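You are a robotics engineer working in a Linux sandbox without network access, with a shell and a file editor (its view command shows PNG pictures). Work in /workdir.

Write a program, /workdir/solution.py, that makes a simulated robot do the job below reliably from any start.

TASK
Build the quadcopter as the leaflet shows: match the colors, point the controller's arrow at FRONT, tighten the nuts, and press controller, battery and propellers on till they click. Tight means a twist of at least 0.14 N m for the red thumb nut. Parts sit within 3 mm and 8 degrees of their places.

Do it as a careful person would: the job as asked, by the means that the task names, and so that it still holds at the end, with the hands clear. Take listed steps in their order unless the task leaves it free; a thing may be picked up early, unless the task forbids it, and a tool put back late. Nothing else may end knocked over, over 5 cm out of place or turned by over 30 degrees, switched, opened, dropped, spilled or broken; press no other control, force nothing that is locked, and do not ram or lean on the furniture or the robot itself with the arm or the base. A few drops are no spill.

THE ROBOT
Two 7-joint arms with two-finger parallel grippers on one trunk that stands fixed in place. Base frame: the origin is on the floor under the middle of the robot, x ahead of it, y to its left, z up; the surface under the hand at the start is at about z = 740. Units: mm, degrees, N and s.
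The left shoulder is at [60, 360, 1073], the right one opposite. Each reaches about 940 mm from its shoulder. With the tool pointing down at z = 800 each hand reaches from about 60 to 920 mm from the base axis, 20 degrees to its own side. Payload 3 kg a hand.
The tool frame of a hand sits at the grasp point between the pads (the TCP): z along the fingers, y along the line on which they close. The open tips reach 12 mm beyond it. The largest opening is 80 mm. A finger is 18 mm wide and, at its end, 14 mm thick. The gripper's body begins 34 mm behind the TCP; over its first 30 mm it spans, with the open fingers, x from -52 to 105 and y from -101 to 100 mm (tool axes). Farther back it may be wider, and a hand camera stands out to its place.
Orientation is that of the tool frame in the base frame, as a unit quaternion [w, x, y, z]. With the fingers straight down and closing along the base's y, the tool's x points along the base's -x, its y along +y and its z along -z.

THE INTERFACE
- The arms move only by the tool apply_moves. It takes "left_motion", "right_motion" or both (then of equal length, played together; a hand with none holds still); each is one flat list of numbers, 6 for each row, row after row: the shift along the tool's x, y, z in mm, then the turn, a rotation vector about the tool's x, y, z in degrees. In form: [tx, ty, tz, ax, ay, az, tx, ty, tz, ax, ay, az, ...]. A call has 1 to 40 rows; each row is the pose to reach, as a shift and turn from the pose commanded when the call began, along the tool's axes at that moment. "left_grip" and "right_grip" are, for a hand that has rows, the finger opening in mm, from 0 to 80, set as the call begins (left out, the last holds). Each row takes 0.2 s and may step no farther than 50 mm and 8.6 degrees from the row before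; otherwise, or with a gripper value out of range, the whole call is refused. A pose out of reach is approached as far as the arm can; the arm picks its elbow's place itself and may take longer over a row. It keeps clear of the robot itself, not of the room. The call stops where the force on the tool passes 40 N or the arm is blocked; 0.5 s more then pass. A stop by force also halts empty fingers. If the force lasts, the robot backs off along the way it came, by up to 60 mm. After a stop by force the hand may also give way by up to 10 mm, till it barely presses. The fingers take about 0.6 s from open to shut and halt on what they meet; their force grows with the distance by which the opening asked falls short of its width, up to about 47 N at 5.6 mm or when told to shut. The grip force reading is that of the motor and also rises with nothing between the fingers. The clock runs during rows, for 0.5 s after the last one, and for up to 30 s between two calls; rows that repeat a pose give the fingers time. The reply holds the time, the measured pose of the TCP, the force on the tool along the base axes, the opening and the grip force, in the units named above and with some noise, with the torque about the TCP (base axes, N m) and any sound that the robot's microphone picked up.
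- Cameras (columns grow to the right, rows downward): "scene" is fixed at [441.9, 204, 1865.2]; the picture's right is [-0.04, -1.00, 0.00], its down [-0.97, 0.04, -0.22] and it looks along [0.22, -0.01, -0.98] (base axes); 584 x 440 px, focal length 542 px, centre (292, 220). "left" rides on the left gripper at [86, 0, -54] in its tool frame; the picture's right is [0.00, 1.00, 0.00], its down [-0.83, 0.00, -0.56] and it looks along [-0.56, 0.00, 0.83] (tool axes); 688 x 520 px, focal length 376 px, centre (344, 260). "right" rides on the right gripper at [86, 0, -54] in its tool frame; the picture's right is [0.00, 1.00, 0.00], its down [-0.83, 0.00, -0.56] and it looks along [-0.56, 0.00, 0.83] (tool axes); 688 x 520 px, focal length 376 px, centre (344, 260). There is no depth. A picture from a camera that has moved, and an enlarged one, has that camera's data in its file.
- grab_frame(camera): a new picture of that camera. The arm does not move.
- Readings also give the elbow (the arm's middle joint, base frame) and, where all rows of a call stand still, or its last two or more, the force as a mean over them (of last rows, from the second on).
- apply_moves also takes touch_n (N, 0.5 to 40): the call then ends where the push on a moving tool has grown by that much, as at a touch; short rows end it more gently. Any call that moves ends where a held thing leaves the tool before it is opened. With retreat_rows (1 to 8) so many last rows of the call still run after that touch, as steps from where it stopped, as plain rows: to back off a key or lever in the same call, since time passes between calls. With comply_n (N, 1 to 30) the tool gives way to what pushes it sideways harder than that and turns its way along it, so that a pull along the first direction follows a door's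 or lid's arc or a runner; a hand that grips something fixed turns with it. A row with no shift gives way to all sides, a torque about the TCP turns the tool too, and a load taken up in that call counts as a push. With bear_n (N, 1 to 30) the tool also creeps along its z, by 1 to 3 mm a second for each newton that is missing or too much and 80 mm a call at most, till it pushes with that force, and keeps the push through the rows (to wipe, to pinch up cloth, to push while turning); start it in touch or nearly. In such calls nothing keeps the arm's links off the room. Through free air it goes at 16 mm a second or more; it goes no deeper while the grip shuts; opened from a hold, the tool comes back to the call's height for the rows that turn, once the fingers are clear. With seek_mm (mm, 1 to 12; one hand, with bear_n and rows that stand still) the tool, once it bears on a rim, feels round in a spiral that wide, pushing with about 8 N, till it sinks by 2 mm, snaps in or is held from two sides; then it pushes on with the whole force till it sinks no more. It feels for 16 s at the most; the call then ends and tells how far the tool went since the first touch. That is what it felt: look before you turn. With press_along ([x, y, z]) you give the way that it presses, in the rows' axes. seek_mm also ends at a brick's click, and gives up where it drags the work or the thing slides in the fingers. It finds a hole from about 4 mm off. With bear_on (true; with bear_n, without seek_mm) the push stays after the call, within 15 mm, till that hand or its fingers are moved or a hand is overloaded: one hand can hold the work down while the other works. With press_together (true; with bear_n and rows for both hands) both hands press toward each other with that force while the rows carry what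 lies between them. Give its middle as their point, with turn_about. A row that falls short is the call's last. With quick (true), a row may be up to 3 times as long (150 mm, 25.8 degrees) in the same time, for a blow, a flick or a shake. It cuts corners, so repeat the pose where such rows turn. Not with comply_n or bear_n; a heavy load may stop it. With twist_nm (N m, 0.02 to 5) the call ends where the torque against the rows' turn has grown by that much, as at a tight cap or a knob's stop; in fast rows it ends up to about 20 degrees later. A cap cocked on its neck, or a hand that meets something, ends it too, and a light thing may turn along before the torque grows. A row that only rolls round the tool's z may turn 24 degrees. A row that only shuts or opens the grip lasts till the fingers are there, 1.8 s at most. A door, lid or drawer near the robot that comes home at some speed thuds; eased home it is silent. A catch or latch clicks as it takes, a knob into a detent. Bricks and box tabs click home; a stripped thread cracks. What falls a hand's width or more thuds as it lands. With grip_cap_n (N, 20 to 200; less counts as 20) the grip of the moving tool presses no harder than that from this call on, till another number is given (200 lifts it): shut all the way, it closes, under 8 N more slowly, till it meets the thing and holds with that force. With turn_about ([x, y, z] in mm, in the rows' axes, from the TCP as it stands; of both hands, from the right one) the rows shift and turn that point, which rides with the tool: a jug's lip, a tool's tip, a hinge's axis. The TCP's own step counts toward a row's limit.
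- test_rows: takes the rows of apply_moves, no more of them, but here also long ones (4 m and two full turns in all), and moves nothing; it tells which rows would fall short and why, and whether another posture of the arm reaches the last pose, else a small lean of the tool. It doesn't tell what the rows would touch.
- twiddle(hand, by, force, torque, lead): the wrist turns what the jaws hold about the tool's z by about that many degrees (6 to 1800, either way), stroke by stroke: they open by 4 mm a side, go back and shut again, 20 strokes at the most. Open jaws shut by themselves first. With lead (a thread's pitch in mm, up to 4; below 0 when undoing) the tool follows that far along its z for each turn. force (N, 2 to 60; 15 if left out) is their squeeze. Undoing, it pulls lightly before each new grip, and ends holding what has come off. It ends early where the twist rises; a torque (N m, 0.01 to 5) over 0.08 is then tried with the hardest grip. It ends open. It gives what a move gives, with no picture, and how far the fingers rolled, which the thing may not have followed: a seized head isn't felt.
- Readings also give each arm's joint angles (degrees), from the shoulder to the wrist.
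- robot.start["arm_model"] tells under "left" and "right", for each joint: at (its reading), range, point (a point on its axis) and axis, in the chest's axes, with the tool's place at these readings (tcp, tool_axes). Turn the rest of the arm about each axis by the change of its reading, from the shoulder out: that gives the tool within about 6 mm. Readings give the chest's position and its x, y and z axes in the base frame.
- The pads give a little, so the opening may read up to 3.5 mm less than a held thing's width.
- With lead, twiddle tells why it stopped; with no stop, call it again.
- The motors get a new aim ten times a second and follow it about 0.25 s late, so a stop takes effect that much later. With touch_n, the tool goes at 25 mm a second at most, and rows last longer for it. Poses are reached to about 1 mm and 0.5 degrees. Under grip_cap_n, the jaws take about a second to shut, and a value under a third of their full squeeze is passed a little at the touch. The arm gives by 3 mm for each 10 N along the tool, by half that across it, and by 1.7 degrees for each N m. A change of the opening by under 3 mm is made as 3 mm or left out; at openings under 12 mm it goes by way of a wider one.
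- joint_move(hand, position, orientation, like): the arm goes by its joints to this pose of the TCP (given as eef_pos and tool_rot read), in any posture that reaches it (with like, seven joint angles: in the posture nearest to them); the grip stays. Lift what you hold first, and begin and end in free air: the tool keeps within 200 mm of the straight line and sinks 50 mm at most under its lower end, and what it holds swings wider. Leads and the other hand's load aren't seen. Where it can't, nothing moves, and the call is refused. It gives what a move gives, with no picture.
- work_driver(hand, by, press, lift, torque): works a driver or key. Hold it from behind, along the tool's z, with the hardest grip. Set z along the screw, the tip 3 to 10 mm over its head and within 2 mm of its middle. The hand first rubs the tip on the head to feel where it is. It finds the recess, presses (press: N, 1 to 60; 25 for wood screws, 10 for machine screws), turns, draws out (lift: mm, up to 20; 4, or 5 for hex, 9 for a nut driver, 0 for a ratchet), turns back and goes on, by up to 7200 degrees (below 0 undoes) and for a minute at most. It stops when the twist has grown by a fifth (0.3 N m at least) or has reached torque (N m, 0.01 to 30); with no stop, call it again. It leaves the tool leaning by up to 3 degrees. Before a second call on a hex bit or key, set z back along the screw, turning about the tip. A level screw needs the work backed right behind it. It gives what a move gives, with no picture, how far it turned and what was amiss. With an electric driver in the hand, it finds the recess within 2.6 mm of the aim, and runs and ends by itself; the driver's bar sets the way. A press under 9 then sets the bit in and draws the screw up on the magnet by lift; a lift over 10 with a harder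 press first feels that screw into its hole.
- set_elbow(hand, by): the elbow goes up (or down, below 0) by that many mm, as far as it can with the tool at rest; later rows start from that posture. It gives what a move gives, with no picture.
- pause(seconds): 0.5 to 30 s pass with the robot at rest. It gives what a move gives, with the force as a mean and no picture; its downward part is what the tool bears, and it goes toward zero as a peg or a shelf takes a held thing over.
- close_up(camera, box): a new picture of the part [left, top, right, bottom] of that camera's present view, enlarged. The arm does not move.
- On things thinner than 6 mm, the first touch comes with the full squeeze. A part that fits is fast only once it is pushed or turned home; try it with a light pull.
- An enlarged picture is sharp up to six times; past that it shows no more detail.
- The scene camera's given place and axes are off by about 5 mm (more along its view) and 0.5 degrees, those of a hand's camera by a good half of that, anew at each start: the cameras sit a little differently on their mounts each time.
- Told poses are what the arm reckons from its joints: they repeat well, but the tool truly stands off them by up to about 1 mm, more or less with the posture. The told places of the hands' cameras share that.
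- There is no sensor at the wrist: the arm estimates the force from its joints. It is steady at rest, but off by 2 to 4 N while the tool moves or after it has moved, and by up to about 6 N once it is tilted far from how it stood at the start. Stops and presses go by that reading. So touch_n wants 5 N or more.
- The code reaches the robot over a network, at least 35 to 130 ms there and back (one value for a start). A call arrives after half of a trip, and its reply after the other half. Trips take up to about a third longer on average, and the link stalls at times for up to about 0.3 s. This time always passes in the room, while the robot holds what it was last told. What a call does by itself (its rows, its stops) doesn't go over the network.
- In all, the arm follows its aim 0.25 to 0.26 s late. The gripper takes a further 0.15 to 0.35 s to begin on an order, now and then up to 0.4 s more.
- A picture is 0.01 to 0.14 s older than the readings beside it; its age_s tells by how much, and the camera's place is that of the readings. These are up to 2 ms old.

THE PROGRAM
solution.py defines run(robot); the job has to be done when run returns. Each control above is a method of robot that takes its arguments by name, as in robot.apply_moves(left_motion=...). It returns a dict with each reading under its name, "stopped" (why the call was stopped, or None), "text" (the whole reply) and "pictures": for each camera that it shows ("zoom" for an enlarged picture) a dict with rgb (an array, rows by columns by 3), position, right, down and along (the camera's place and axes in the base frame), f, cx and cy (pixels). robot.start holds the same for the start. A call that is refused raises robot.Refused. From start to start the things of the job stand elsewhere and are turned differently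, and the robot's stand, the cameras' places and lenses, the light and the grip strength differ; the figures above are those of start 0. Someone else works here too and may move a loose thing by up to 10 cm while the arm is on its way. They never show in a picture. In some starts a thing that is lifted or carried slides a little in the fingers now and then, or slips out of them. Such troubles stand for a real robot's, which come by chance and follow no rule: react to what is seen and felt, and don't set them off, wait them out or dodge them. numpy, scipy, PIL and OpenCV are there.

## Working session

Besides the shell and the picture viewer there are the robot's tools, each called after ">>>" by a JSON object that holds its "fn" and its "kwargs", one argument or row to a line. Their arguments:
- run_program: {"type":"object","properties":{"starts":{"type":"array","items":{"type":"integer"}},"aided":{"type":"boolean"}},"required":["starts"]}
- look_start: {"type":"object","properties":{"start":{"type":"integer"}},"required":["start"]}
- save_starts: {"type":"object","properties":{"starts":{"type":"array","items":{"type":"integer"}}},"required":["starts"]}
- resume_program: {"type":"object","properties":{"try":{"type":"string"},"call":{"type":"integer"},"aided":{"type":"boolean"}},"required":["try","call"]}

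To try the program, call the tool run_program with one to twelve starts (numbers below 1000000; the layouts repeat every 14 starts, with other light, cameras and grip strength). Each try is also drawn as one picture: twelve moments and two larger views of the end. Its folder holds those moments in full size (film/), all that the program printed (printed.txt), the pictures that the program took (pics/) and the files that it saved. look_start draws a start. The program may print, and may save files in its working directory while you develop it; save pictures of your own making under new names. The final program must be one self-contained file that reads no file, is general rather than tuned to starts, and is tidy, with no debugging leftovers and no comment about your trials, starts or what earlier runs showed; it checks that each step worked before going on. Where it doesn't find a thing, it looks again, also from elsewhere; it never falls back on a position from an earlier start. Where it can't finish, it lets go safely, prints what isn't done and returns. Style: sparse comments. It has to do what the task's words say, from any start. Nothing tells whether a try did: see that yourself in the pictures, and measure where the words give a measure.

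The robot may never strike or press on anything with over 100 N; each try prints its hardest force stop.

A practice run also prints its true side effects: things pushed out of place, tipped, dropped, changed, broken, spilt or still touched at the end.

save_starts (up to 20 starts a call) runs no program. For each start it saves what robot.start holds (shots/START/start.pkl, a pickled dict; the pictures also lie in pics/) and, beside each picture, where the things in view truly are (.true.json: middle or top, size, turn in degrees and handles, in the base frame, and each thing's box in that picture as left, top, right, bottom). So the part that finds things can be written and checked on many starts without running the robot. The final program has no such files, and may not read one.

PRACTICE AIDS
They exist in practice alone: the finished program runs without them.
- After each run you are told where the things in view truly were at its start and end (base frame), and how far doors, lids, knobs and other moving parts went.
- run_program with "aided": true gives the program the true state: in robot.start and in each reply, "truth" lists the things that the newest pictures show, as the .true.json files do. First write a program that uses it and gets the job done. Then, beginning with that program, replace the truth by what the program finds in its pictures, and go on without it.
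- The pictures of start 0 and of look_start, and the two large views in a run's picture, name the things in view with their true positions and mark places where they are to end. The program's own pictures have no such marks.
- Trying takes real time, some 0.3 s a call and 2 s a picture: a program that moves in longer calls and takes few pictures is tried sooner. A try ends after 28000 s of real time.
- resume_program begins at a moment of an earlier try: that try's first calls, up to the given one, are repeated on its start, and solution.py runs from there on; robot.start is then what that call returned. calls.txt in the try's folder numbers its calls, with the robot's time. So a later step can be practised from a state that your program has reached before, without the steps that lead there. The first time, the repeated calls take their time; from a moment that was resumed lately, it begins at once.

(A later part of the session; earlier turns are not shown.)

View /workdir/v/a.png

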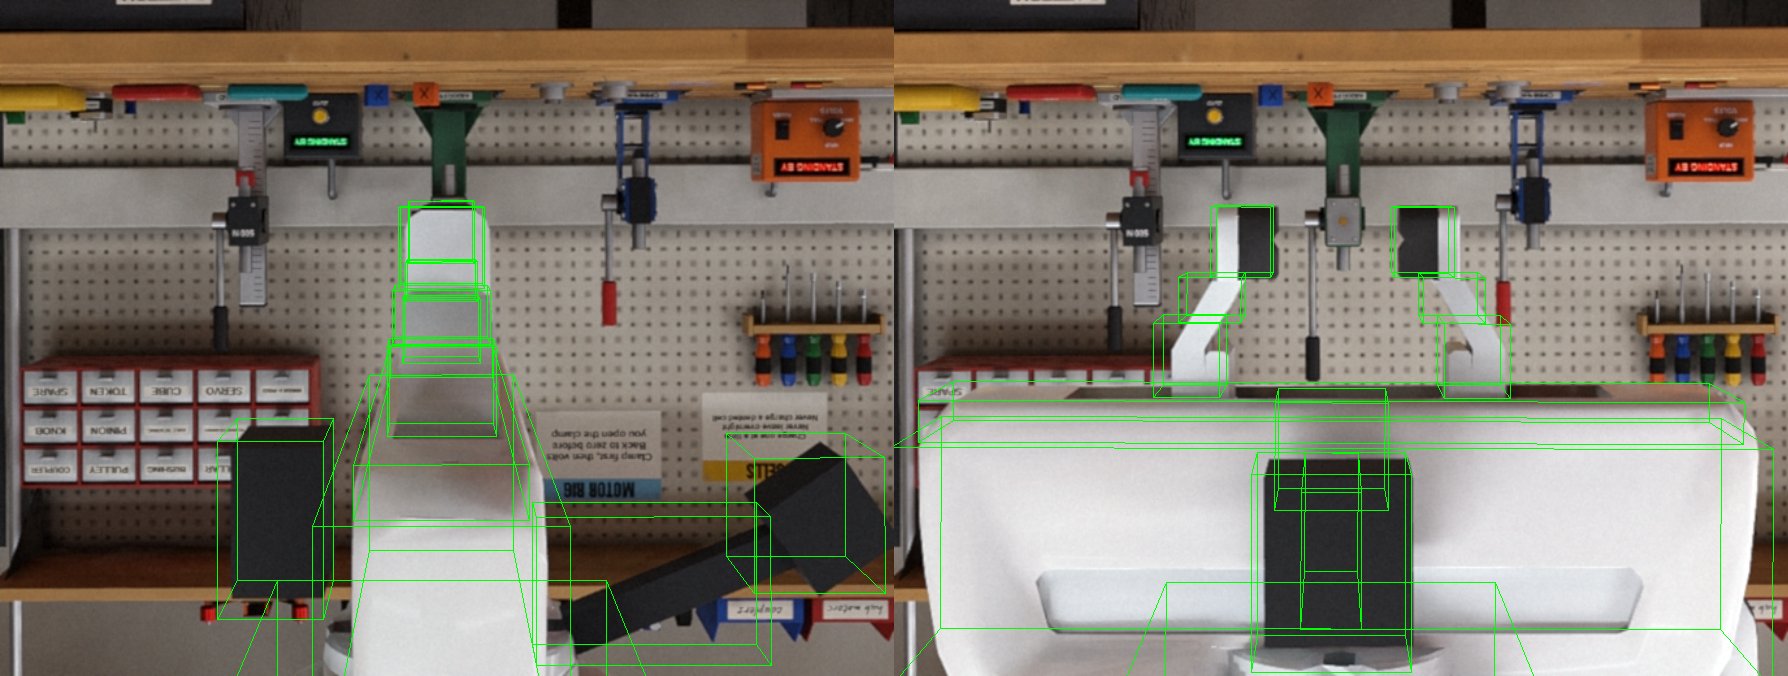

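```bash
cd /workdir && ls -la . src runs && cat src/a_geom.py src/b_shape.py
```

```text
.:
total 116
drwxr-xr-x  8 agent agent 4096 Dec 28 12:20 .
drwxr-xr-x 22 root  root  4096 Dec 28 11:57 ..
-rw-r--r--  1 agent agent 2528 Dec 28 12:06 base0.py
-rw-r--r--  1 agent agent  207 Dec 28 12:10 dev.py
-rw-r--r--  1 agent agent 1506 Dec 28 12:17 fing0.pkl
-rw-r--r--  1 agent agent  587 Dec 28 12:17 fing1.pkl
-rw-r--r--  1 agent agent 6126 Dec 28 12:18 models0.py
-rw-r--r--  1 agent agent  615 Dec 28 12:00 mont.py
-rw-r--r--  1 agent agent 1129 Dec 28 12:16 mounts.pkl
-rw-r--r--  1 agent agent 1129 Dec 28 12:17 mounts2.pkl
drwxr-xr-x  2 agent agent 4096 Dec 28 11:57 pics
drwxr-xr-x  9 agent agent 4096 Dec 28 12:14 runs
drwxr-xr-x 16 agent agent 4096 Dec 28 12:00 shots
-rw-r--r--  1 agent agent 3286 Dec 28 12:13 solution.py
drwxr-xr-x  2 agent agent 4096 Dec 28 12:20 src
drwxr-xr-x  3 agent agent 4096 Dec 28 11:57 start0
-rw-r--r--  1 agent agent  748 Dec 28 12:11 t1.py
-rw-r--r--  1 agent agent 1407 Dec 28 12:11 t2.py
-rw-r--r--  1 agent agent 1038 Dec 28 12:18 t2b.py
-rw-r--r--  1 agent agent 1633 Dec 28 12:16 t3.py
-rw-r--r--  1 agent agent  685 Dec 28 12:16 t4.py
-rw-r--r--  1 agent agent 1779 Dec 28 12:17 t5.py
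-rw-r--r--  1 agent agent 1983 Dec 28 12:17 t6.py
-rw-r--r--  1 agent agent  995 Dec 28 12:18 t7.py
-rw-r--r--  1 agent agent 1061 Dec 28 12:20 t8.py
-rw-r--r--  1 agent agent  724 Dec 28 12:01 tab.py
drwxr-xr-x  2 agent agent 4096 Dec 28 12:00 v

runs:
total 36
drwxr-xr-x 9 agent agent 4096 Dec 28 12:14 .
drwxr-xr-x 8 agent agent 4096 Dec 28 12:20 ..
drwxr-xr-x 3 agent agent 4096 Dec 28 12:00 002_start1
drwxr-xr-x 4 agent agent 4096 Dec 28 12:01 003_start8
drwxr-xr-x 4 agent agent 4096 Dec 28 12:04 004_start0
drwxr-xr-x 4 agent agent 4096 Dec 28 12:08 005_start0
drwxr-xr-x 4 agent agent 4096 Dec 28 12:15 006_start1
drwxr-xr-x 4 agent agent 4096 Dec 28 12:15 006_start12
drwxr-xr-x 4 agent agent 4096 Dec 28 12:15 006_start5

src:
total 40
drwxr-xr-x 2 agent agent 4096 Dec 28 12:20 .
drwxr-xr-x 8 agent agent 4096 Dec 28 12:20 ..
-rw-r--r-- 1 agent agent 1652 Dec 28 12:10 a_geom.py
-rw-r--r-- 1 agent agent 4762 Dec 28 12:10 b_shape.py
-rw-r--r-- 1 agent agent 4775 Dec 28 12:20 c_models.py
-rw-r--r-- 1 agent agent 9813 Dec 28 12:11 d_vision.py
import itertools

import cv2
import numpy as np
from scipy import ndimage
from scipy.spatial.transform import Rotation

X, Y, Z = np.eye(3)


def unit(v):
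    v = np.asarray(v, float)
    return v / np.maximum(np.linalg.norm(v, axis=-1, keepdims=True), 1e-9)


def turn(axis, degrees):
    return Rotation.from_rotvec(unit(axis) * np.radians(degrees)).as_matrix()


def pose(p=(0, 0, 0), R=None):
    T = np.eye(4)
    T[:3, 3] = p
    if R is not None:
        T[:3, :3] = R
    return T


def flat(x=0, y=0, z=0, yaw=0):
    return pose((x, y, z), turn(Z, yaw))


def inverse(T):
    return pose(-T[:3, :3].T @ T[:3, 3], T[:3, :3].T)


def apply(T, P):
    return np.asarray(P, float) @ T[:3, :3].T + T[:3, 3]


def shifted(T, d):
    return pose(T[:3, 3] + d, T[:3, :3])


def twist(d):
    """Pose from a shift in mm and a rotation vector in degrees."""
    return pose(d[:3], Rotation.from_rotvec(np.radians(d[3:])).as_matrix())


def untwist(T):
    return np.r_[T[:3, 3], np.degrees(Rotation.from_matrix(T[:3, :3]).as_rotvec())]


def distance(A, B):
    return float(np.linalg.norm(A[:3, 3] - B[:3, 3]))


def angle(A, B):
    return float(np.linalg.norm(untwist(inverse(A) @ B)[3:]))


def heading(v):
    return float(np.degrees(np.arctan2(v[1], v[0])))


def tilt(T):
    return float(np.degrees(np.arccos(np.clip(T[2, 2], -1, 1))))


def wrap(a, period=360):
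    return (a + period / 2) % period - period / 2


def grid(*axes):
    return np.stack(np.meshgrid(*axes, indexing="ij"), -1).reshape(-1, len(axes)).astype(float)


def circle(n):
    a = (np.arange(n) + 0.5) * 2 * np.pi / n
    return np.c_[np.cos(a), np.sin(a), np.zeros(n)]


NONE, ORANGE, BLUE, RED, YELLOW, GREEN, WHITE, BLACK, GREY, METAL, HOLE, ROBOT = range(12)


class Shape:
    """A union of convex solids, with points sampled along its edges."""

    def __init__(self):
        self.solids, self.rods, self.lines, self.points = [], [], [], []

    def solid(self, corners, normals, offsets, colour):
        middle = (corners.min(0) + corners.max(0)) / 2
        radius = np.linalg.norm(corners - middle, axis=1).max()
        self.solids.append((normals, offsets, colour, middle, radius))
        self.points.append(corners)

    def line(self, a, b, step=2.0):
        length = np.linalg.norm(b - a)
        n = max(1, int(round(length / step)))
        s = (np.arange(n)[:, None] + 0.5) / n
        self.lines.append(np.c_[a + s * (b - a), np.tile(unit(b - a), (n, 1))])

    def prism(self, outline, z0, z1, colour, at=np.eye(4), edges=True):
        """Outline counter-clockwise; z0 == z1 makes a painted mark."""
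        outline = np.asarray(outline, float)
        painted = z0 == z1
        low, top = (apply(at, np.c_[outline, np.full(len(outline), z)]) for z in (z0, z1 + 0.02 * painted))
        up = at[:3, 2]
        sides = unit(np.cross(np.roll(low, -1, 0) - low, up))
        normals = np.r_[sides, [up, -up]]
        self.solid(np.r_[low, top], normals, (normals * np.r_[low, top[:1], low[:1]]).sum(1), colour)
        for i in range(len(outline) if edges else 0):
            self.line(top[i - 1], top[i])
            if not painted:
                self.line(low[i - 1], low[i])
                if sides[i - 1] @ sides[i] < 0.7:
                    self.line(low[i], top[i])

    def box(self, x0, x1, y0, y1, z0, z1, colour, at=np.eye(4), edges=True):
        self.prism([(x0, y0), (x1, y0), (x1, y1), (x0, y1)], z0, z1, colour, at, edges)

    def rod(self, x, y, z0, z1, r0, colour, r1=None, rims=(0, 1)):
        """An upright cylinder or cone; z0 == z1 makes a painted disc."""
        r1 = r0 if r1 is None else r1
        ends = np.array([[x, y, z0], [x, y, z1 + 0.02 * (z0 == z1)]], float)
        out = circle(16)
        sides = unit(out + Z * (r0 - r1) / (ends[1, 2] - z0))
        low, top = ends[0] + out * r0 * 0.99, ends[1] + out * r1 * 0.99
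        normals = np.r_[sides, [Z, -Z]]
        self.solid(np.r_[low, top], normals, (normals * np.r_[low, top[:1], low[:1]]).sum(1), colour)
        for i in rims if z1 > z0 else (1,):
            r = (r0, r1)[i]
            out = circle(int(np.clip(r * 3.5, 12, 40)))
            self.lines.append(np.c_[ends[i] + out * r, np.cross(Z, out)])
        if z1 - z0 > 1.5:
            self.rods.append((ends, r0, r1))

    def edges(self, eye):
        """Points and tangents of the sharp edges and of the rods' outlines as seen from eye."""
        found = list(self.lines)
        for ends, r0, r1 in self.rods:
            d, height = eye - ends[0], ends[1, 2] - ends[0, 2]
            c = (r0 + (r1 - r0) * d[2] / height) / max(np.hypot(d[0], d[1]), 1e-6)
            if abs(c) < 0.95:
                n = max(2, int(round(height / 1.5)))
                s = (np.arange(n)[:, None] + 0.5) / n
                for a in np.arctan2(d[1], d[0]) + np.array([-1, 1]) * np.arccos(c):
                    out = np.array([np.cos(a), np.sin(a), 0])
                    low, top = ends[0] + out * r0, ends[1] + out * r1
                    found.append(np.c_[low + s * (top - low), np.tile(unit(top - low), (n, 1))])
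        found = np.concatenate(found)
        return found[:, :3], found[:, 3:]


def cast(eye, rays, bodies):
    """Distance, colour and body index of the first hit along each ray; bodies are (shape, pose) pairs."""
    depth = np.full(len(rays), np.inf)
    colour, owner = np.zeros(len(rays), int), np.full(len(rays), -1)
    for k, (shape, T) in enumerate(bodies):
        o, d = apply(inverse(T), eye), rays @ T[:3, :3]
        for normals, offsets, paint, middle, radius in shape.solids:
            m = middle - o
            i = np.flatnonzero(m @ m - (d @ m) ** 2 < radius ** 2)
            if len(i):
                slope = d[i] @ normals.T
                t = (offsets - normals @ o) / np.where(slope == 0, 1e-9, slope)
                enter = np.where(slope < 0, t, -np.inf).max(1)
                leave = np.where(slope >= 0, t, np.inf).min(1)
                hit = (enter < leave) & (enter > 0) & (enter < depth[i])
                depth[i[hit]], colour[i[hit]], owner[i[hit]] = enter[hit], paint, k
    return depth, colour, owner


def rounded(half_x, half_y, radius, n=4):
    a = np.linspace(0, np.pi / 2, n + 1)
    return [(sx * (half_x - radius) + radius * np.cos(b), sy * (half_y - radius) + radius * np.sin(b))
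            for k, (sx, sy) in enumerate([(1, 1), (-1, 1), (-1, -1), (1, -1)]) for b in a + k * np.pi / 2]
```

```bash
cd /workdir && cat src/c_models.py src/d_vision.py; cat dev.py; nproc; free -g
```

```text
POST, PIN, MOTOR = 45.0, 24.0, 115.0
CORNERS = (45, 135, 225, 315)


def around(radius, degrees):
    return radius * turn(Z, degrees)[:2, 0]


def corner_colour(degrees):
    return BLUE if degrees % 180 == 45 else ORANGE


def plate_shape():
    """FRONT is along x."""
    s = Shape()
    s.prism(rounded(43.7, 43.7, 11.5), 19.8, 24, BLACK)
    for a in CORNERS:
        s.rod(*around(POST, a), 0, 19.8, 6.9, BLACK, rims=(0,))
        s.rod(*around(POST, a), 24, 63.5, 2.85, METAL, rims=(0,))
        s.rod(*around(POST, a), 63.5, 64.9, 2.85, METAL, 2, rims=(1,))
        s.rod(*around(PIN, a), 24, 29.8, 1.9, METAL)
        s.prism([(13.9, -12.1), (50, -12.1), (55.8, 0), (50, 12.1), (13.9, 12.1)], 24, 24, corner_colour(a), flat(yaw=a))
    s.box(-7.9, 7.9, -7.9, 7.9, 24, 32.2, BLACK)
    s.box(-4.85, 4.85, -4.85, 4.85, 32.2, 38.3, GREY)
    s.prism([(24, -5.6), (32.3, 0), (24, 5.6)], 24, 24, WHITE)
    return s


def arm_shape(colour):
    """The motor's axis is z and the bar runs along -x."""
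    s = Shape()
    s.box(-98.8, -13, -8.9, 8.9, 24.1, 31.9, colour)
    s.rod(0, 0, 0.3, 24.1, 5.85, colour, rims=(0,))
    s.rod(0, 0, 24.1, 31.9, 15.9, colour)
    s.rod(0, 0, 31.9, 34.6, 13.8, BLACK, rims=(0,))
    s.rod(0, 0, 34.6, 36.7, 13.8, METAL)
    s.rod(0, 0, 36.7, 48.3, 13.8, BLACK, rims=())
    s.rod(0, 0, 48.3, 49.9, 13.8, BLACK, 12.4)
    s.rod(0, 0, 49.9, 58, 2.45, METAL, rims=(0,))
    s.rod(0, 0, 58, 58.9, 2.45, METAL, 1.7, rims=(1,))
    for z in (24.05, 31.9):
        s.rod(POST - MOTOR, 0, z, z, 3.5, HOLE)
        s.rod(PIN - MOTOR, 0, z, z, 2.55, HOLE)
    return s


def controller_shape():
    """The arrow points along x."""
    s = Shape()
    s.box(-19.7, 19.7, -19.7, 19.7, 0.1, 11.9, GREEN)
    s.prism([(1.3, -13.1), (16.7, 0), (1.3, 13.1)], 11.9, 11.9, WHITE)
    s.box(-15.2, 1.3, -4.5, 4.5, 11.9, 11.9, WHITE)
    return s


def spacer_shape():
    s = Shape()
    s.rod(0, 0, 0.2, 19.7, 6.45, METAL)
    for z in (0.15, 19.7):
        s.rod(0, 0, z, z, 3.35, HOLE)
    return s


def deck_shape():
    """The bay is long along x."""
    s = Shape()
    s.box(-41.8, 41.8, -41.8, 41.8, 0.1, 3, BLACK)
    for a in CORNERS:
        s.rod(*around(POST, a), 3, 3, 3.5, HOLE)
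    for a in (0, 180):
        s.box(-38.2, 38.2, 17.4, 20.3, 3, 11.9, GREY, flat(yaw=a))
        s.box(35.3, 38.2, -17.4, 17.4, 3, 11.9, GREY, flat(yaw=a))
    return s


def nut_shape():
    s = Shape()
    s.rod(0, 0, 0.1, 8.5, 7.35, RED, rims=(0,))
    s.rod(0, 0, 8.5, 19.9, 10.75, RED)
    for z in (0.05, 19.9):
        s.rod(0, 0, z, z, 3.25, HOLE)
    return s


def battery_shape():
    s = Shape()
    s.box(-34.75, 34.75, -16.8, 16.8, 0.1, 23, YELLOW)
    return s


def propeller_shape(colour):
    """The blades lie along x."""
    s = Shape()
    s.rod(0, 0, 0.1, 13.3, 6.85, colour, rims=(0,))
    s.rod(0, 0, 13.3, 16.9, 6.85, colour, 4.9, rims=(1,))
    side = [(6.5, 2.8), (12, 4.2), (20, 5.9), (30, 6.3), (40, 5.5), (47, 3.8), (50.9, 1)]
    outline = [(x, -y) for x, y in side] + side[::-1]
    for a in (0, 180):
        s.prism(outline, -0.3, 0.3, colour, flat(0, 0, 4.2, a) @ pose(R=turn(X, -18 if colour == ORANGE else 18)))
    return s


BOARD = 8.0


def board_shape(half_x, half_y):
    s = Shape()
    s.prism(rounded(half_x, half_y, 9), 0, BOARD, NONE)
    return s


FINGER_LINES = np.array([
    [8.45, 0, -4.59, 8.61, 8.36, -4.75], [-8.87, 0.12, -4.69, -8.89, 7.69, -4.89], [8.48, 9.42, 9.48, 8.55, 9.37, -4.25],
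    [8.34, 14.26, 9.09, 8.56, 14.31, -4.27], [7.63, 0, 10.98, 7.67, 13.52, 11.24], [8.5, 7.96, -5.17, -8.5, 7.98, -5.14],
    [-9.29, 7.93, -5.06, -10.03, 13.42, -14.71], [8.65, 15.56, -5.07, 9.39, 20.44, -13.52],
    [-9.06, -0.06, 1.78, -9.06, 0.01, -4.06]]).reshape(-1, 2, 3)
NOMINAL_MOUNT = twist(np.array([86, 0, -54, -26.8, -26.8, 87.07]))


def finger_lines(width):
    """The fingers' edges that their own camera sees."""
    s = Shape()
    for side in (1, -1):
        for a, b in (FINGER_LINES + Y * width / 2) * (1, side, 1):
            s.line(a, b, 1.0)
    return s


def gripper_boxes(width):
    """Boxes (x0, x1, y0, y1, z0, z1) round the gripper, in the tool frame; the first six are the fingers."""
    w = width / 2
    fingers = [(-9, 9, w, w + 14.5, -5, 12), (-10, 10, w + 7, w + 22, -16, -5), (-11, 11, w + 12, w + 28, -34, -16)]
    fingers += [(x0, x1, -y1, -y0, z0, z1) for x0, x1, y0, y1, z0, z1 in fingers]
    return np.array(fingers + [
        (-16, 16, -98, 98, -44, -34), (-23, 23, -103, 103, -100, -44), (-53, -28, -17, 17, -86, -44),
        (74, 105, -17, 17, -80, -48), (23, 80, -8, 8, -100, -64), (-46, 46, -46, 46, -200, -94)], float)


def gripper_shape(width):
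    s = Shape()
    for box in gripper_boxes(width):
        s.box(*box, ROBOT, edges=False)
    return s


def ramp(v, zero, one):
    return np.clip((v - zero) / (one - zero), 0, 1)


def likeness(rgb, colour):
    """How well pixels, balanced so that the table is a grey of 150, match a colour; 0 to 1."""
    r, g, b = np.moveaxis(np.log(np.maximum(rgb, 0) + 10), -1, 0)
    light = rgb.max(-1)
    if colour == ORANGE:
        return ramp(r - g, 0.42, 0.6) * ramp(g - b, 0.25, 0.45) * ramp(r - b, 0.85, 1.15) * ramp(r - g, 1.55, 1.3)
    if colour == BLUE:
        return ramp(b - g, 0.18, 0.35) * ramp(b - r, 0.4, 0.65)
    if colour == RED:
        return ramp(r - g, 0.95, 1.25) * ramp(g - b, 0.5, 0.3)
    if colour == YELLOW:
        return ramp(g - b, 0.65, 0.9) * ramp(r - g, 0.55, 0.42) * ramp(r - g, -0.15, 0)
    if colour == GREEN:
        return ramp(g - r, 0.3, 0.55) * ramp(g - b, 0.18, 0.35)
    pale = ramp(np.maximum(np.maximum(r, g), b) - np.minimum(np.minimum(r, g), b), 0.6, 0.35)
    return pale * (ramp(light, 140, 165) if colour == WHITE else ramp(light, 125, 85))


class Body:
    def __init__(self, kind, T, shape):
        self.kind, self.T, self.shape = kind, T, shape


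class View:
    """A picture with its camera's pose T (axes right, down, along) and what blocks its sight."""

    def __init__(self, picture, T, gain, blockers=()):
        self.rgb = picture["rgb"].astype(np.float32) * np.float32(gain)
        self.T, self.f, self.blockers = T, picture["f"], list(blockers)
        self.centre = np.array([picture["cx"], picture["cy"]]) - 0.5
        self.size = np.array(self.rgb.shape[1::-1])
        self.maps = {}

    @property
    def eye(self):
        return self.T[:3, 3]

    def project(self, P):
        c = (np.asarray(P, float) - self.eye) @ self.T[:3, :3]
        return c[..., :2] / np.maximum(c[..., 2:], 1) * self.f + self.centre

    def rays(self, uv):
        xy = (np.asarray(uv, float) - self.centre) / self.f
        return unit(np.concatenate([xy, np.ones_like(xy[..., :1])], -1)) @ self.T[:3, :3].T

    def ground(self, uv, z):
        d = self.rays(uv)
        return self.eye + d * (z - self.eye[2]) / np.minimum(d[..., 2:], -1e-3)

    def inside(self, uv, margin=0):
        return ((uv >= margin) & (uv <= self.size - 1 - margin)).all(-1)

    def map(self, colour):
        if colour not in self.maps:
            self.maps[colour] = likeness(cv2.GaussianBlur(self.rgb, (0, 0), 0.7), colour)
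        return self.maps[colour]

    def sample(self, uv):
        rows = uv.reshape(len(uv), -1, 2).astype(np.float32)
        found = cv2.remap(self.rgb, rows, None, cv2.INTER_LINEAR, borderMode=cv2.BORDER_REPLICATE)
        return found.reshape(uv.shape[:-1] + (3,))


class Contour:
    """The visible edge points of a body in a view, each with the evidence for an edge along its normal."""

    def __init__(self, body, view, scene, reach):
        self.body, self.view = body, view
        P, tangent = body.shape.edges(apply(inverse(body.T), view.eye))
        P, tangent = apply(body.T, P), tangent @ body.T[:3, :3].T
        uv = view.project(P)
        along = view.project(P + 0.1 * tangent) - uv
        span = np.linalg.norm(P - view.eye, axis=1)
        self.scale = view.f / np.median(span)
        i = np.flatnonzero(view.inside(uv, 4) & (np.linalg.norm(along, axis=1) > 0.025 * self.scale))
        solids = [(b.shape, b.T) for b in scene] + view.blockers
        i = i[cast(view.eye, unit(P[i] - view.eye), solids)[0] > span[i] - 0.6]
        along = unit(along[i])
        normal = np.c_[along[:, 1], -along[:, 0]]
        gap = max(2.0, 0.45 * self.scale)
        sides = np.array([cast(view.eye, view.rays(uv[i] + s * gap * normal), solids)[1] for s in (-1, 1)])
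        keep = (sides != ROBOT).all(0)
        self.index, self.normal, along, sides = i[keep], normal[keep], along[keep], sides[:, keep]
        self.P, self.uv = P[self.index], uv[self.index]
        self.count = len(self.P)
        if not self.count:
            return
        half = int(np.clip(reach * self.scale, 3, 70))
        self.offsets = np.arange(-half, half + 1.0)
        steps = np.arange(-half - 4, half + 5)[None, :, None, None]
        spread = np.array([-1, 0, 1])[None, None, :, None] * max(1.0, 0.4 * self.scale)
        profile = view.sample(self.uv[:, None, None] + steps * self.normal[:, None, None]
                              + spread * along[:, None, None]).mean(2)
        self.slope = np.linalg.norm(ndimage.gaussian_filter1d(profile, 1.0, axis=1, order=1), axis=2)[:, 4:-4]
        self.score = self.slope / (self.slope + 5)
        same = sides[0] == sides[1]
        for colour in range(ORANGE, GREY):
            for side in (0, 1):
                k = np.flatnonzero(sides[side] == colour)
                if len(k):
                    like = likeness(profile[k], colour)
                    near, far = (like[:, 1:-7], like[:, 7:-1])[::1 - 2 * side]
                    vague = same[k] | (colour >= WHITE) & np.isin(sides[1 - side, k], (NONE, GREY, METAL, HOLE))
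                    self.score[k] *= 0.2 + 0.8 * near * np.where(vague[:, None], 1, 1 - far)
        self.weight = np.where(same, 0.25, 1.0)

    def jacobian(self, frame):
        """Pixels along each normal for each mm and degree of a twist in frame."""
        R = self.view.T[:3, :3]
        c = (self.P - self.view.eye) @ R
        pull = np.c_[self.normal, -(self.normal * c[:, :2]).sum(1) / c[:, 2]] * self.view.f / c[:, 2:] @ R.T
        axes = frame[:3, :3]
        return np.c_[pull @ axes, np.radians(np.cross(self.P - frame[:3, 3], pull)) @ axes]

    def match(self, expected, width):
        """Offset and strength of the best edge near the expected offsets."""
        g = self.slope
        peak = np.zeros_like(g, bool)
        peak[:, 1:-1] = (g[:, 1:-1] >= g[:, :-2]) & (g[:, 1:-1] > g[:, 2:])
        near = np.exp(-0.5 * ((self.offsets - expected[:, None]) / width) ** 2)
        k = np.clip((self.score * peak * near).argmax(1), 1, g.shape[1] - 2)
        i = np.arange(self.count)
        a, b, c = g[i, k - 1], g[i, k], g[i, k + 1]
        fine = np.clip(0.5 * (a - c) / np.minimum(a - 2 * b + c, -1e-6), -0.5, 0.5)
        return self.offsets[k] + fine, self.score[i, k] * peak[i, k]


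class Freedom:
    """One unknown twist with its prior spread, shared by (body or view, frame) pairs."""

    def __init__(self, sigma, members):
        self.sigma, self.members, self.total = np.maximum(sigma, 1e-3), members, np.zeros(6)

    def move(self, d):
        self.total += d
        for thing, frame in self.members:
            thing.T = frame @ twist(d) @ inverse(frame) @ thing.T

    def jacobian(self, contour):
        J = np.zeros((contour.count, 6))
        for thing, frame in self.members:
            if thing is contour.body or thing is contour.view:
                J += contour.jacobian(frame) * (1 if thing is contour.body else -1)
        return J


def search(contours, jacobians, sigma, start, rng):
    """The twist under which the most edge evidence lines up, by shrinking random search."""
    tables = [ndimage.maximum_filter1d(c.score, 2 * int(0.3 * c.scale + 0.5) + 1, axis=1) * c.weight[:, None]
              for c in contours]
    best = np.zeros((1, len(sigma)))
    for spread in (1.0, 0.5, 0.25, 0.12, 0.06):
        D = np.r_[best, best[rng.integers(len(best), size=700)] + rng.normal(size=(700, len(sigma))) * sigma * spread]
        total = np.zeros(len(D))
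        for c, J, table in zip(contours, jacobians, tables):
            i = np.arange(0, c.count, 1 + c.count // 400)
            k = np.clip(np.rint(D @ J[i].T - c.offsets[0]), 0, table.shape[1] - 1).astype(int)
            blurred = ndimage.gaussian_filter1d(table[i], max(0.3, spread * c.scale), axis=1)
            blurred[:, [0, -1]] = 0
            total += blurred[np.arange(len(i)), k].sum(1) * c.count / len(i)
        total *= 1 - 0.004 * (((D + start) / sigma) ** 2).sum(1)
        best = D[np.argsort(-total)[:12]]
    return best[0]


def fit(bodies, views, freedoms, others=(), reach=4.0):
    """Moves the freedoms till the bodies' edges lie on the pictures' edges; gives the contours with their agreement."""
    rng = np.random.default_rng(0)
    sigma = np.concatenate([f.sigma for f in freedoms])
    scene = list(bodies) + list(others)
    for span in [r for r in (reach, reach / 2.5) if r > 2] + [1.5, 1.0]:
        contours = [c for c in (Contour(b, v, scene, span) for b in bodies for v in views) if c.count]
        if not contours:
            break
        jacobians = [np.hstack([f.jacobian(c) for f in freedoms]) for c in contours]
        start = np.concatenate([f.total for f in freedoms])
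        d = np.zeros(len(sigma))
        if span > 2:
            d = search(contours, jacobians, sigma * span / reach, start * span / reach, rng)
        for _ in range(5):
            H, rhs = np.diag(sigma ** -2.0), -(start + d) / sigma ** 2
            for c, J in zip(contours, jacobians):
                noise = max(0.6, 0.15 * c.scale)
                offset, strength = c.match(J @ d, noise * (3 + span))
                c.error = offset - J @ d
                c.trust = c.weight * strength / (1 + (c.error / (noise * (0.5 + span / 2))) ** 2) ** 2
                c.agree = ramp(strength, 0.12, 0.35) * (np.abs(c.error) < 2.2 * noise)
                w = c.trust / (2 * noise) ** 2
                H += J.T @ (J * w[:, None])
                rhs += J.T @ (c.error * w)
            d += np.linalg.solve(H, rhs)
        for freedom, part in zip(freedoms, d.reshape(-1, 6)):
            freedom.move(part)
    return contours


def agreement(contours, body=None, view=None):
    """The share of the edge points that the pictures confirm."""
    chosen = [c for c in contours if body in (None, c.body) and view in (None, c.view)]
    return sum(c.agree @ c.weight for c in chosen) / (sum(c.weight.sum() for c in chosen) + 3)


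import glob,pickle,json,sys,time
def load(upto='z'):
    g={}
    for f in sorted(glob.glob('/workdir/src/*.py')):
        if f.split('/')[-1][0]<=upto: exec(compile(open(f).read(),f,'exec'),g)
    return g
2
               total        used        free      shared  buff/cache   available
Mem:               3           0           3           0           0           3
Swap:              0           0           0
```

```bash
cd /workdir && cat solution.py; cat tab.py; cat mont.py
```

```text
import numpy as np, cv2, time, pickle
from scipy.spatial.transform import Rotation as Rot
def RZ(a): return Rot.from_euler('z',a,degrees=True).as_matrix()
def RY(a): return Rot.from_euler('y',a,degrees=True).as_matrix()
def RX(a): return Rot.from_euler('x',a,degrees=True).as_matrix()
DOWN=np.diag([-1.,1,-1])
def qm(q): return Rot.from_quat([q[1],q[2],q[3],q[0]]).as_matrix()
class B:
    def __init__(s,robot):
        s.r=robot; s.last=dict(robot.start); s.log=[]
        s.cmd={h:s.pose(h) for h in('left','right')}
    def pose(s,h): return np.array(s.last[h+'_eef_pos']),qm(s.last[h+'_tool_rot'])
    def go(s,h,p,R,grip=None,step=45,hold=0,**kw):
        p0,R0=s.cmd[h]; p=np.array(p,float)
        d=R0.T@(p-p0); rv=np.degrees(Rot.from_matrix(R0.T@R).as_rotvec())
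        n=max(1,int(np.ceil(max(np.linalg.norm(d)/step,np.linalg.norm(rv)/8))))
        rows=[np.r_[d,rv]*min(1,(i+1)/n) for i in range(n+hold)]
        a={h+'_motion':[float(x) for x in np.ravel(rows)]}
        if grip is not None: a[h+'_grip']=grip
        t=time.time(); r=s.r.apply_moves(**a,**kw); s.last.update(r)
        s.cmd[h]=(p,R) if not r['stopped'] and np.linalg.norm(s.pose(h)[0]-p)<2.5 else s.pose(h)
        e=s.pose(h)
        print('go',h,p.round(1),'err',(e[0]-p).round(1),np.degrees(Rot.from_matrix(e[1]@R.T).as_rotvec()).round(2),r['stopped'],r['time_s'],r[h+'_joint angles'])
        return r
    def keep(s,tag,h,pic):
        s.log.append(dict(tag=tag,hand=h,pic=pic,pose=s.pose(h) if h!='scene' else None,width=s.last.get(h+'_width'),last={k:v for k,v in s.last.items() if k!='pictures'},poses={k:s.pose(k) for k in('left','right')}))
    def zoom(s,tag,h,pic,P,z):
        d=np.array(P)-pic['position']; w=d@pic['along']
        u=pic['cx']+pic['f']*(d@pic['right'])/w; v=pic['cy']+pic['f']*(d@pic['down'])/w
        H,W=pic['rgb'].shape[:2]; a,b=W/z/2,H/z/2
        u=np.clip(u,a,W-a); v=np.clip(v,b,H-b)
        r=s.r.close_up(camera=h,box=[int(u-a),int(v-b),int(u+a),int(v+b)])
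        s.keep(tag,h,r['pictures']['zoom'])
    def view(s,tag,h,P,yaw,elev,dist,z=2.0):
        "camera looks at P, elev degrees off the vertical"
        R=RZ(yaw)@RY(34-elev)@DOWN
        al=R@np.array([-0.56,0,0.829])
        p=np.array(P)-al*dist-R@np.array([86,0,-54.])
        r=s.go(h,p,R,hold=2)
        pic=r['pictures'][h] if h in r.get('pictures',{}) else s.r.grab_frame(camera=h)['pictures'][h]
        s.keep(tag,h,pic)
        if z>1: s.zoom(tag,h,pic,P,z)
        return pic
    def save(s): pickle.dump(s.log,open('log.pkl','wb'))
def run(robot):
    b=B(robot)
    P=[t['centre'] for t in robot.start['truth'] if 'belly' in t['name']][0]
    print(P)
    b.go('right',[450,-300,1050],DOWN)
    for h,s in(('left',1),('right',-1)):
        b.go(h,[P[0]-30,P[1]+s*90,960],RZ(-s*90)@DOWN)
        for g in (80,55,30):
            b.go(h,*b.cmd[h],grip=g,hold=4)
            pic=robot.grab_frame(camera=h)['pictures'][h]; b.keep('own',h,pic)
            for sg in(1,-1):
                p,R=b.pose(h); b.zoom('finger',h,pic,p+R@[0,sg*(g/2+7),0],3)
        b.go(h,*b.cmd[h],grip=80)
        for yaw,el in [(25,50),(-20,34),(-65,45),(-65,10),(-110,30),(-155,10),(-195,10),(-195,30)]:
            b.view('plate',h,P,s*yaw,el,220,1.7)
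        b.go(h,[500,s*350,1050],RZ(-s*90)@DOWN)
    b.save()
import json,sys,pickle
for s in sys.argv[1:]:
    T={}
    for c in ['scene','left','right']:
        for t in json.load(open(f'shots/{s}/pics/000_{c}.true.json'))['things']:
            T[(t['name'],tuple(t['centre']))]=t
    d=pickle.load(open(f'shots/{s}/start.pkl','rb'))
    print('==',s,d['left_eef_pos'],d['right_eef_pos'],d['chest position'],d['arm_model']['left']['point'][0],d['pictures']['scene']['position'])
    for k in sorted(T):
        t=T[k]
        print('  ',t['name'][:22].ljust(22),[int(x) for x in t['centre']],int(t['yaw']),t['tilt'],[int(x) for x in t['foot_top_z']], {a:b for a,b in t.items() if a not in('name','centre','yaw','tilt','foot_top_z','box','size')} or '', t['size'] if s=='1' else '')
import sys,cv2,numpy as np
def mont(files,out,cols=3,scale=1.0):
    ims=[cv2.imread(f) if isinstance(f,str) else f for f in files]
    ims=[cv2.resize(i,None,fx=scale,fy=scale,interpolation=cv2.INTER_AREA if scale<1 else cv2.INTER_CUBIC) for i in ims]
    h=max(i.shape[0] for i in ims);w=max(i.shape[1] for i in ims)
    rows=(len(ims)+cols-1)//cols
    M=np.zeros((rows*h,cols*w,3),np.uint8)
    for k,i in enumerate(ims):
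        r,c=divmod(k,cols);M[r*h:r*h+i.shape[0],c*w:c*w+i.shape[1]]=i
    cv2.imwrite(out,M)
if __name__=='__main__':
    mont(sys.argv[4:],sys.argv[1],int(sys.argv[2]),float(sys.argv[3]))
```

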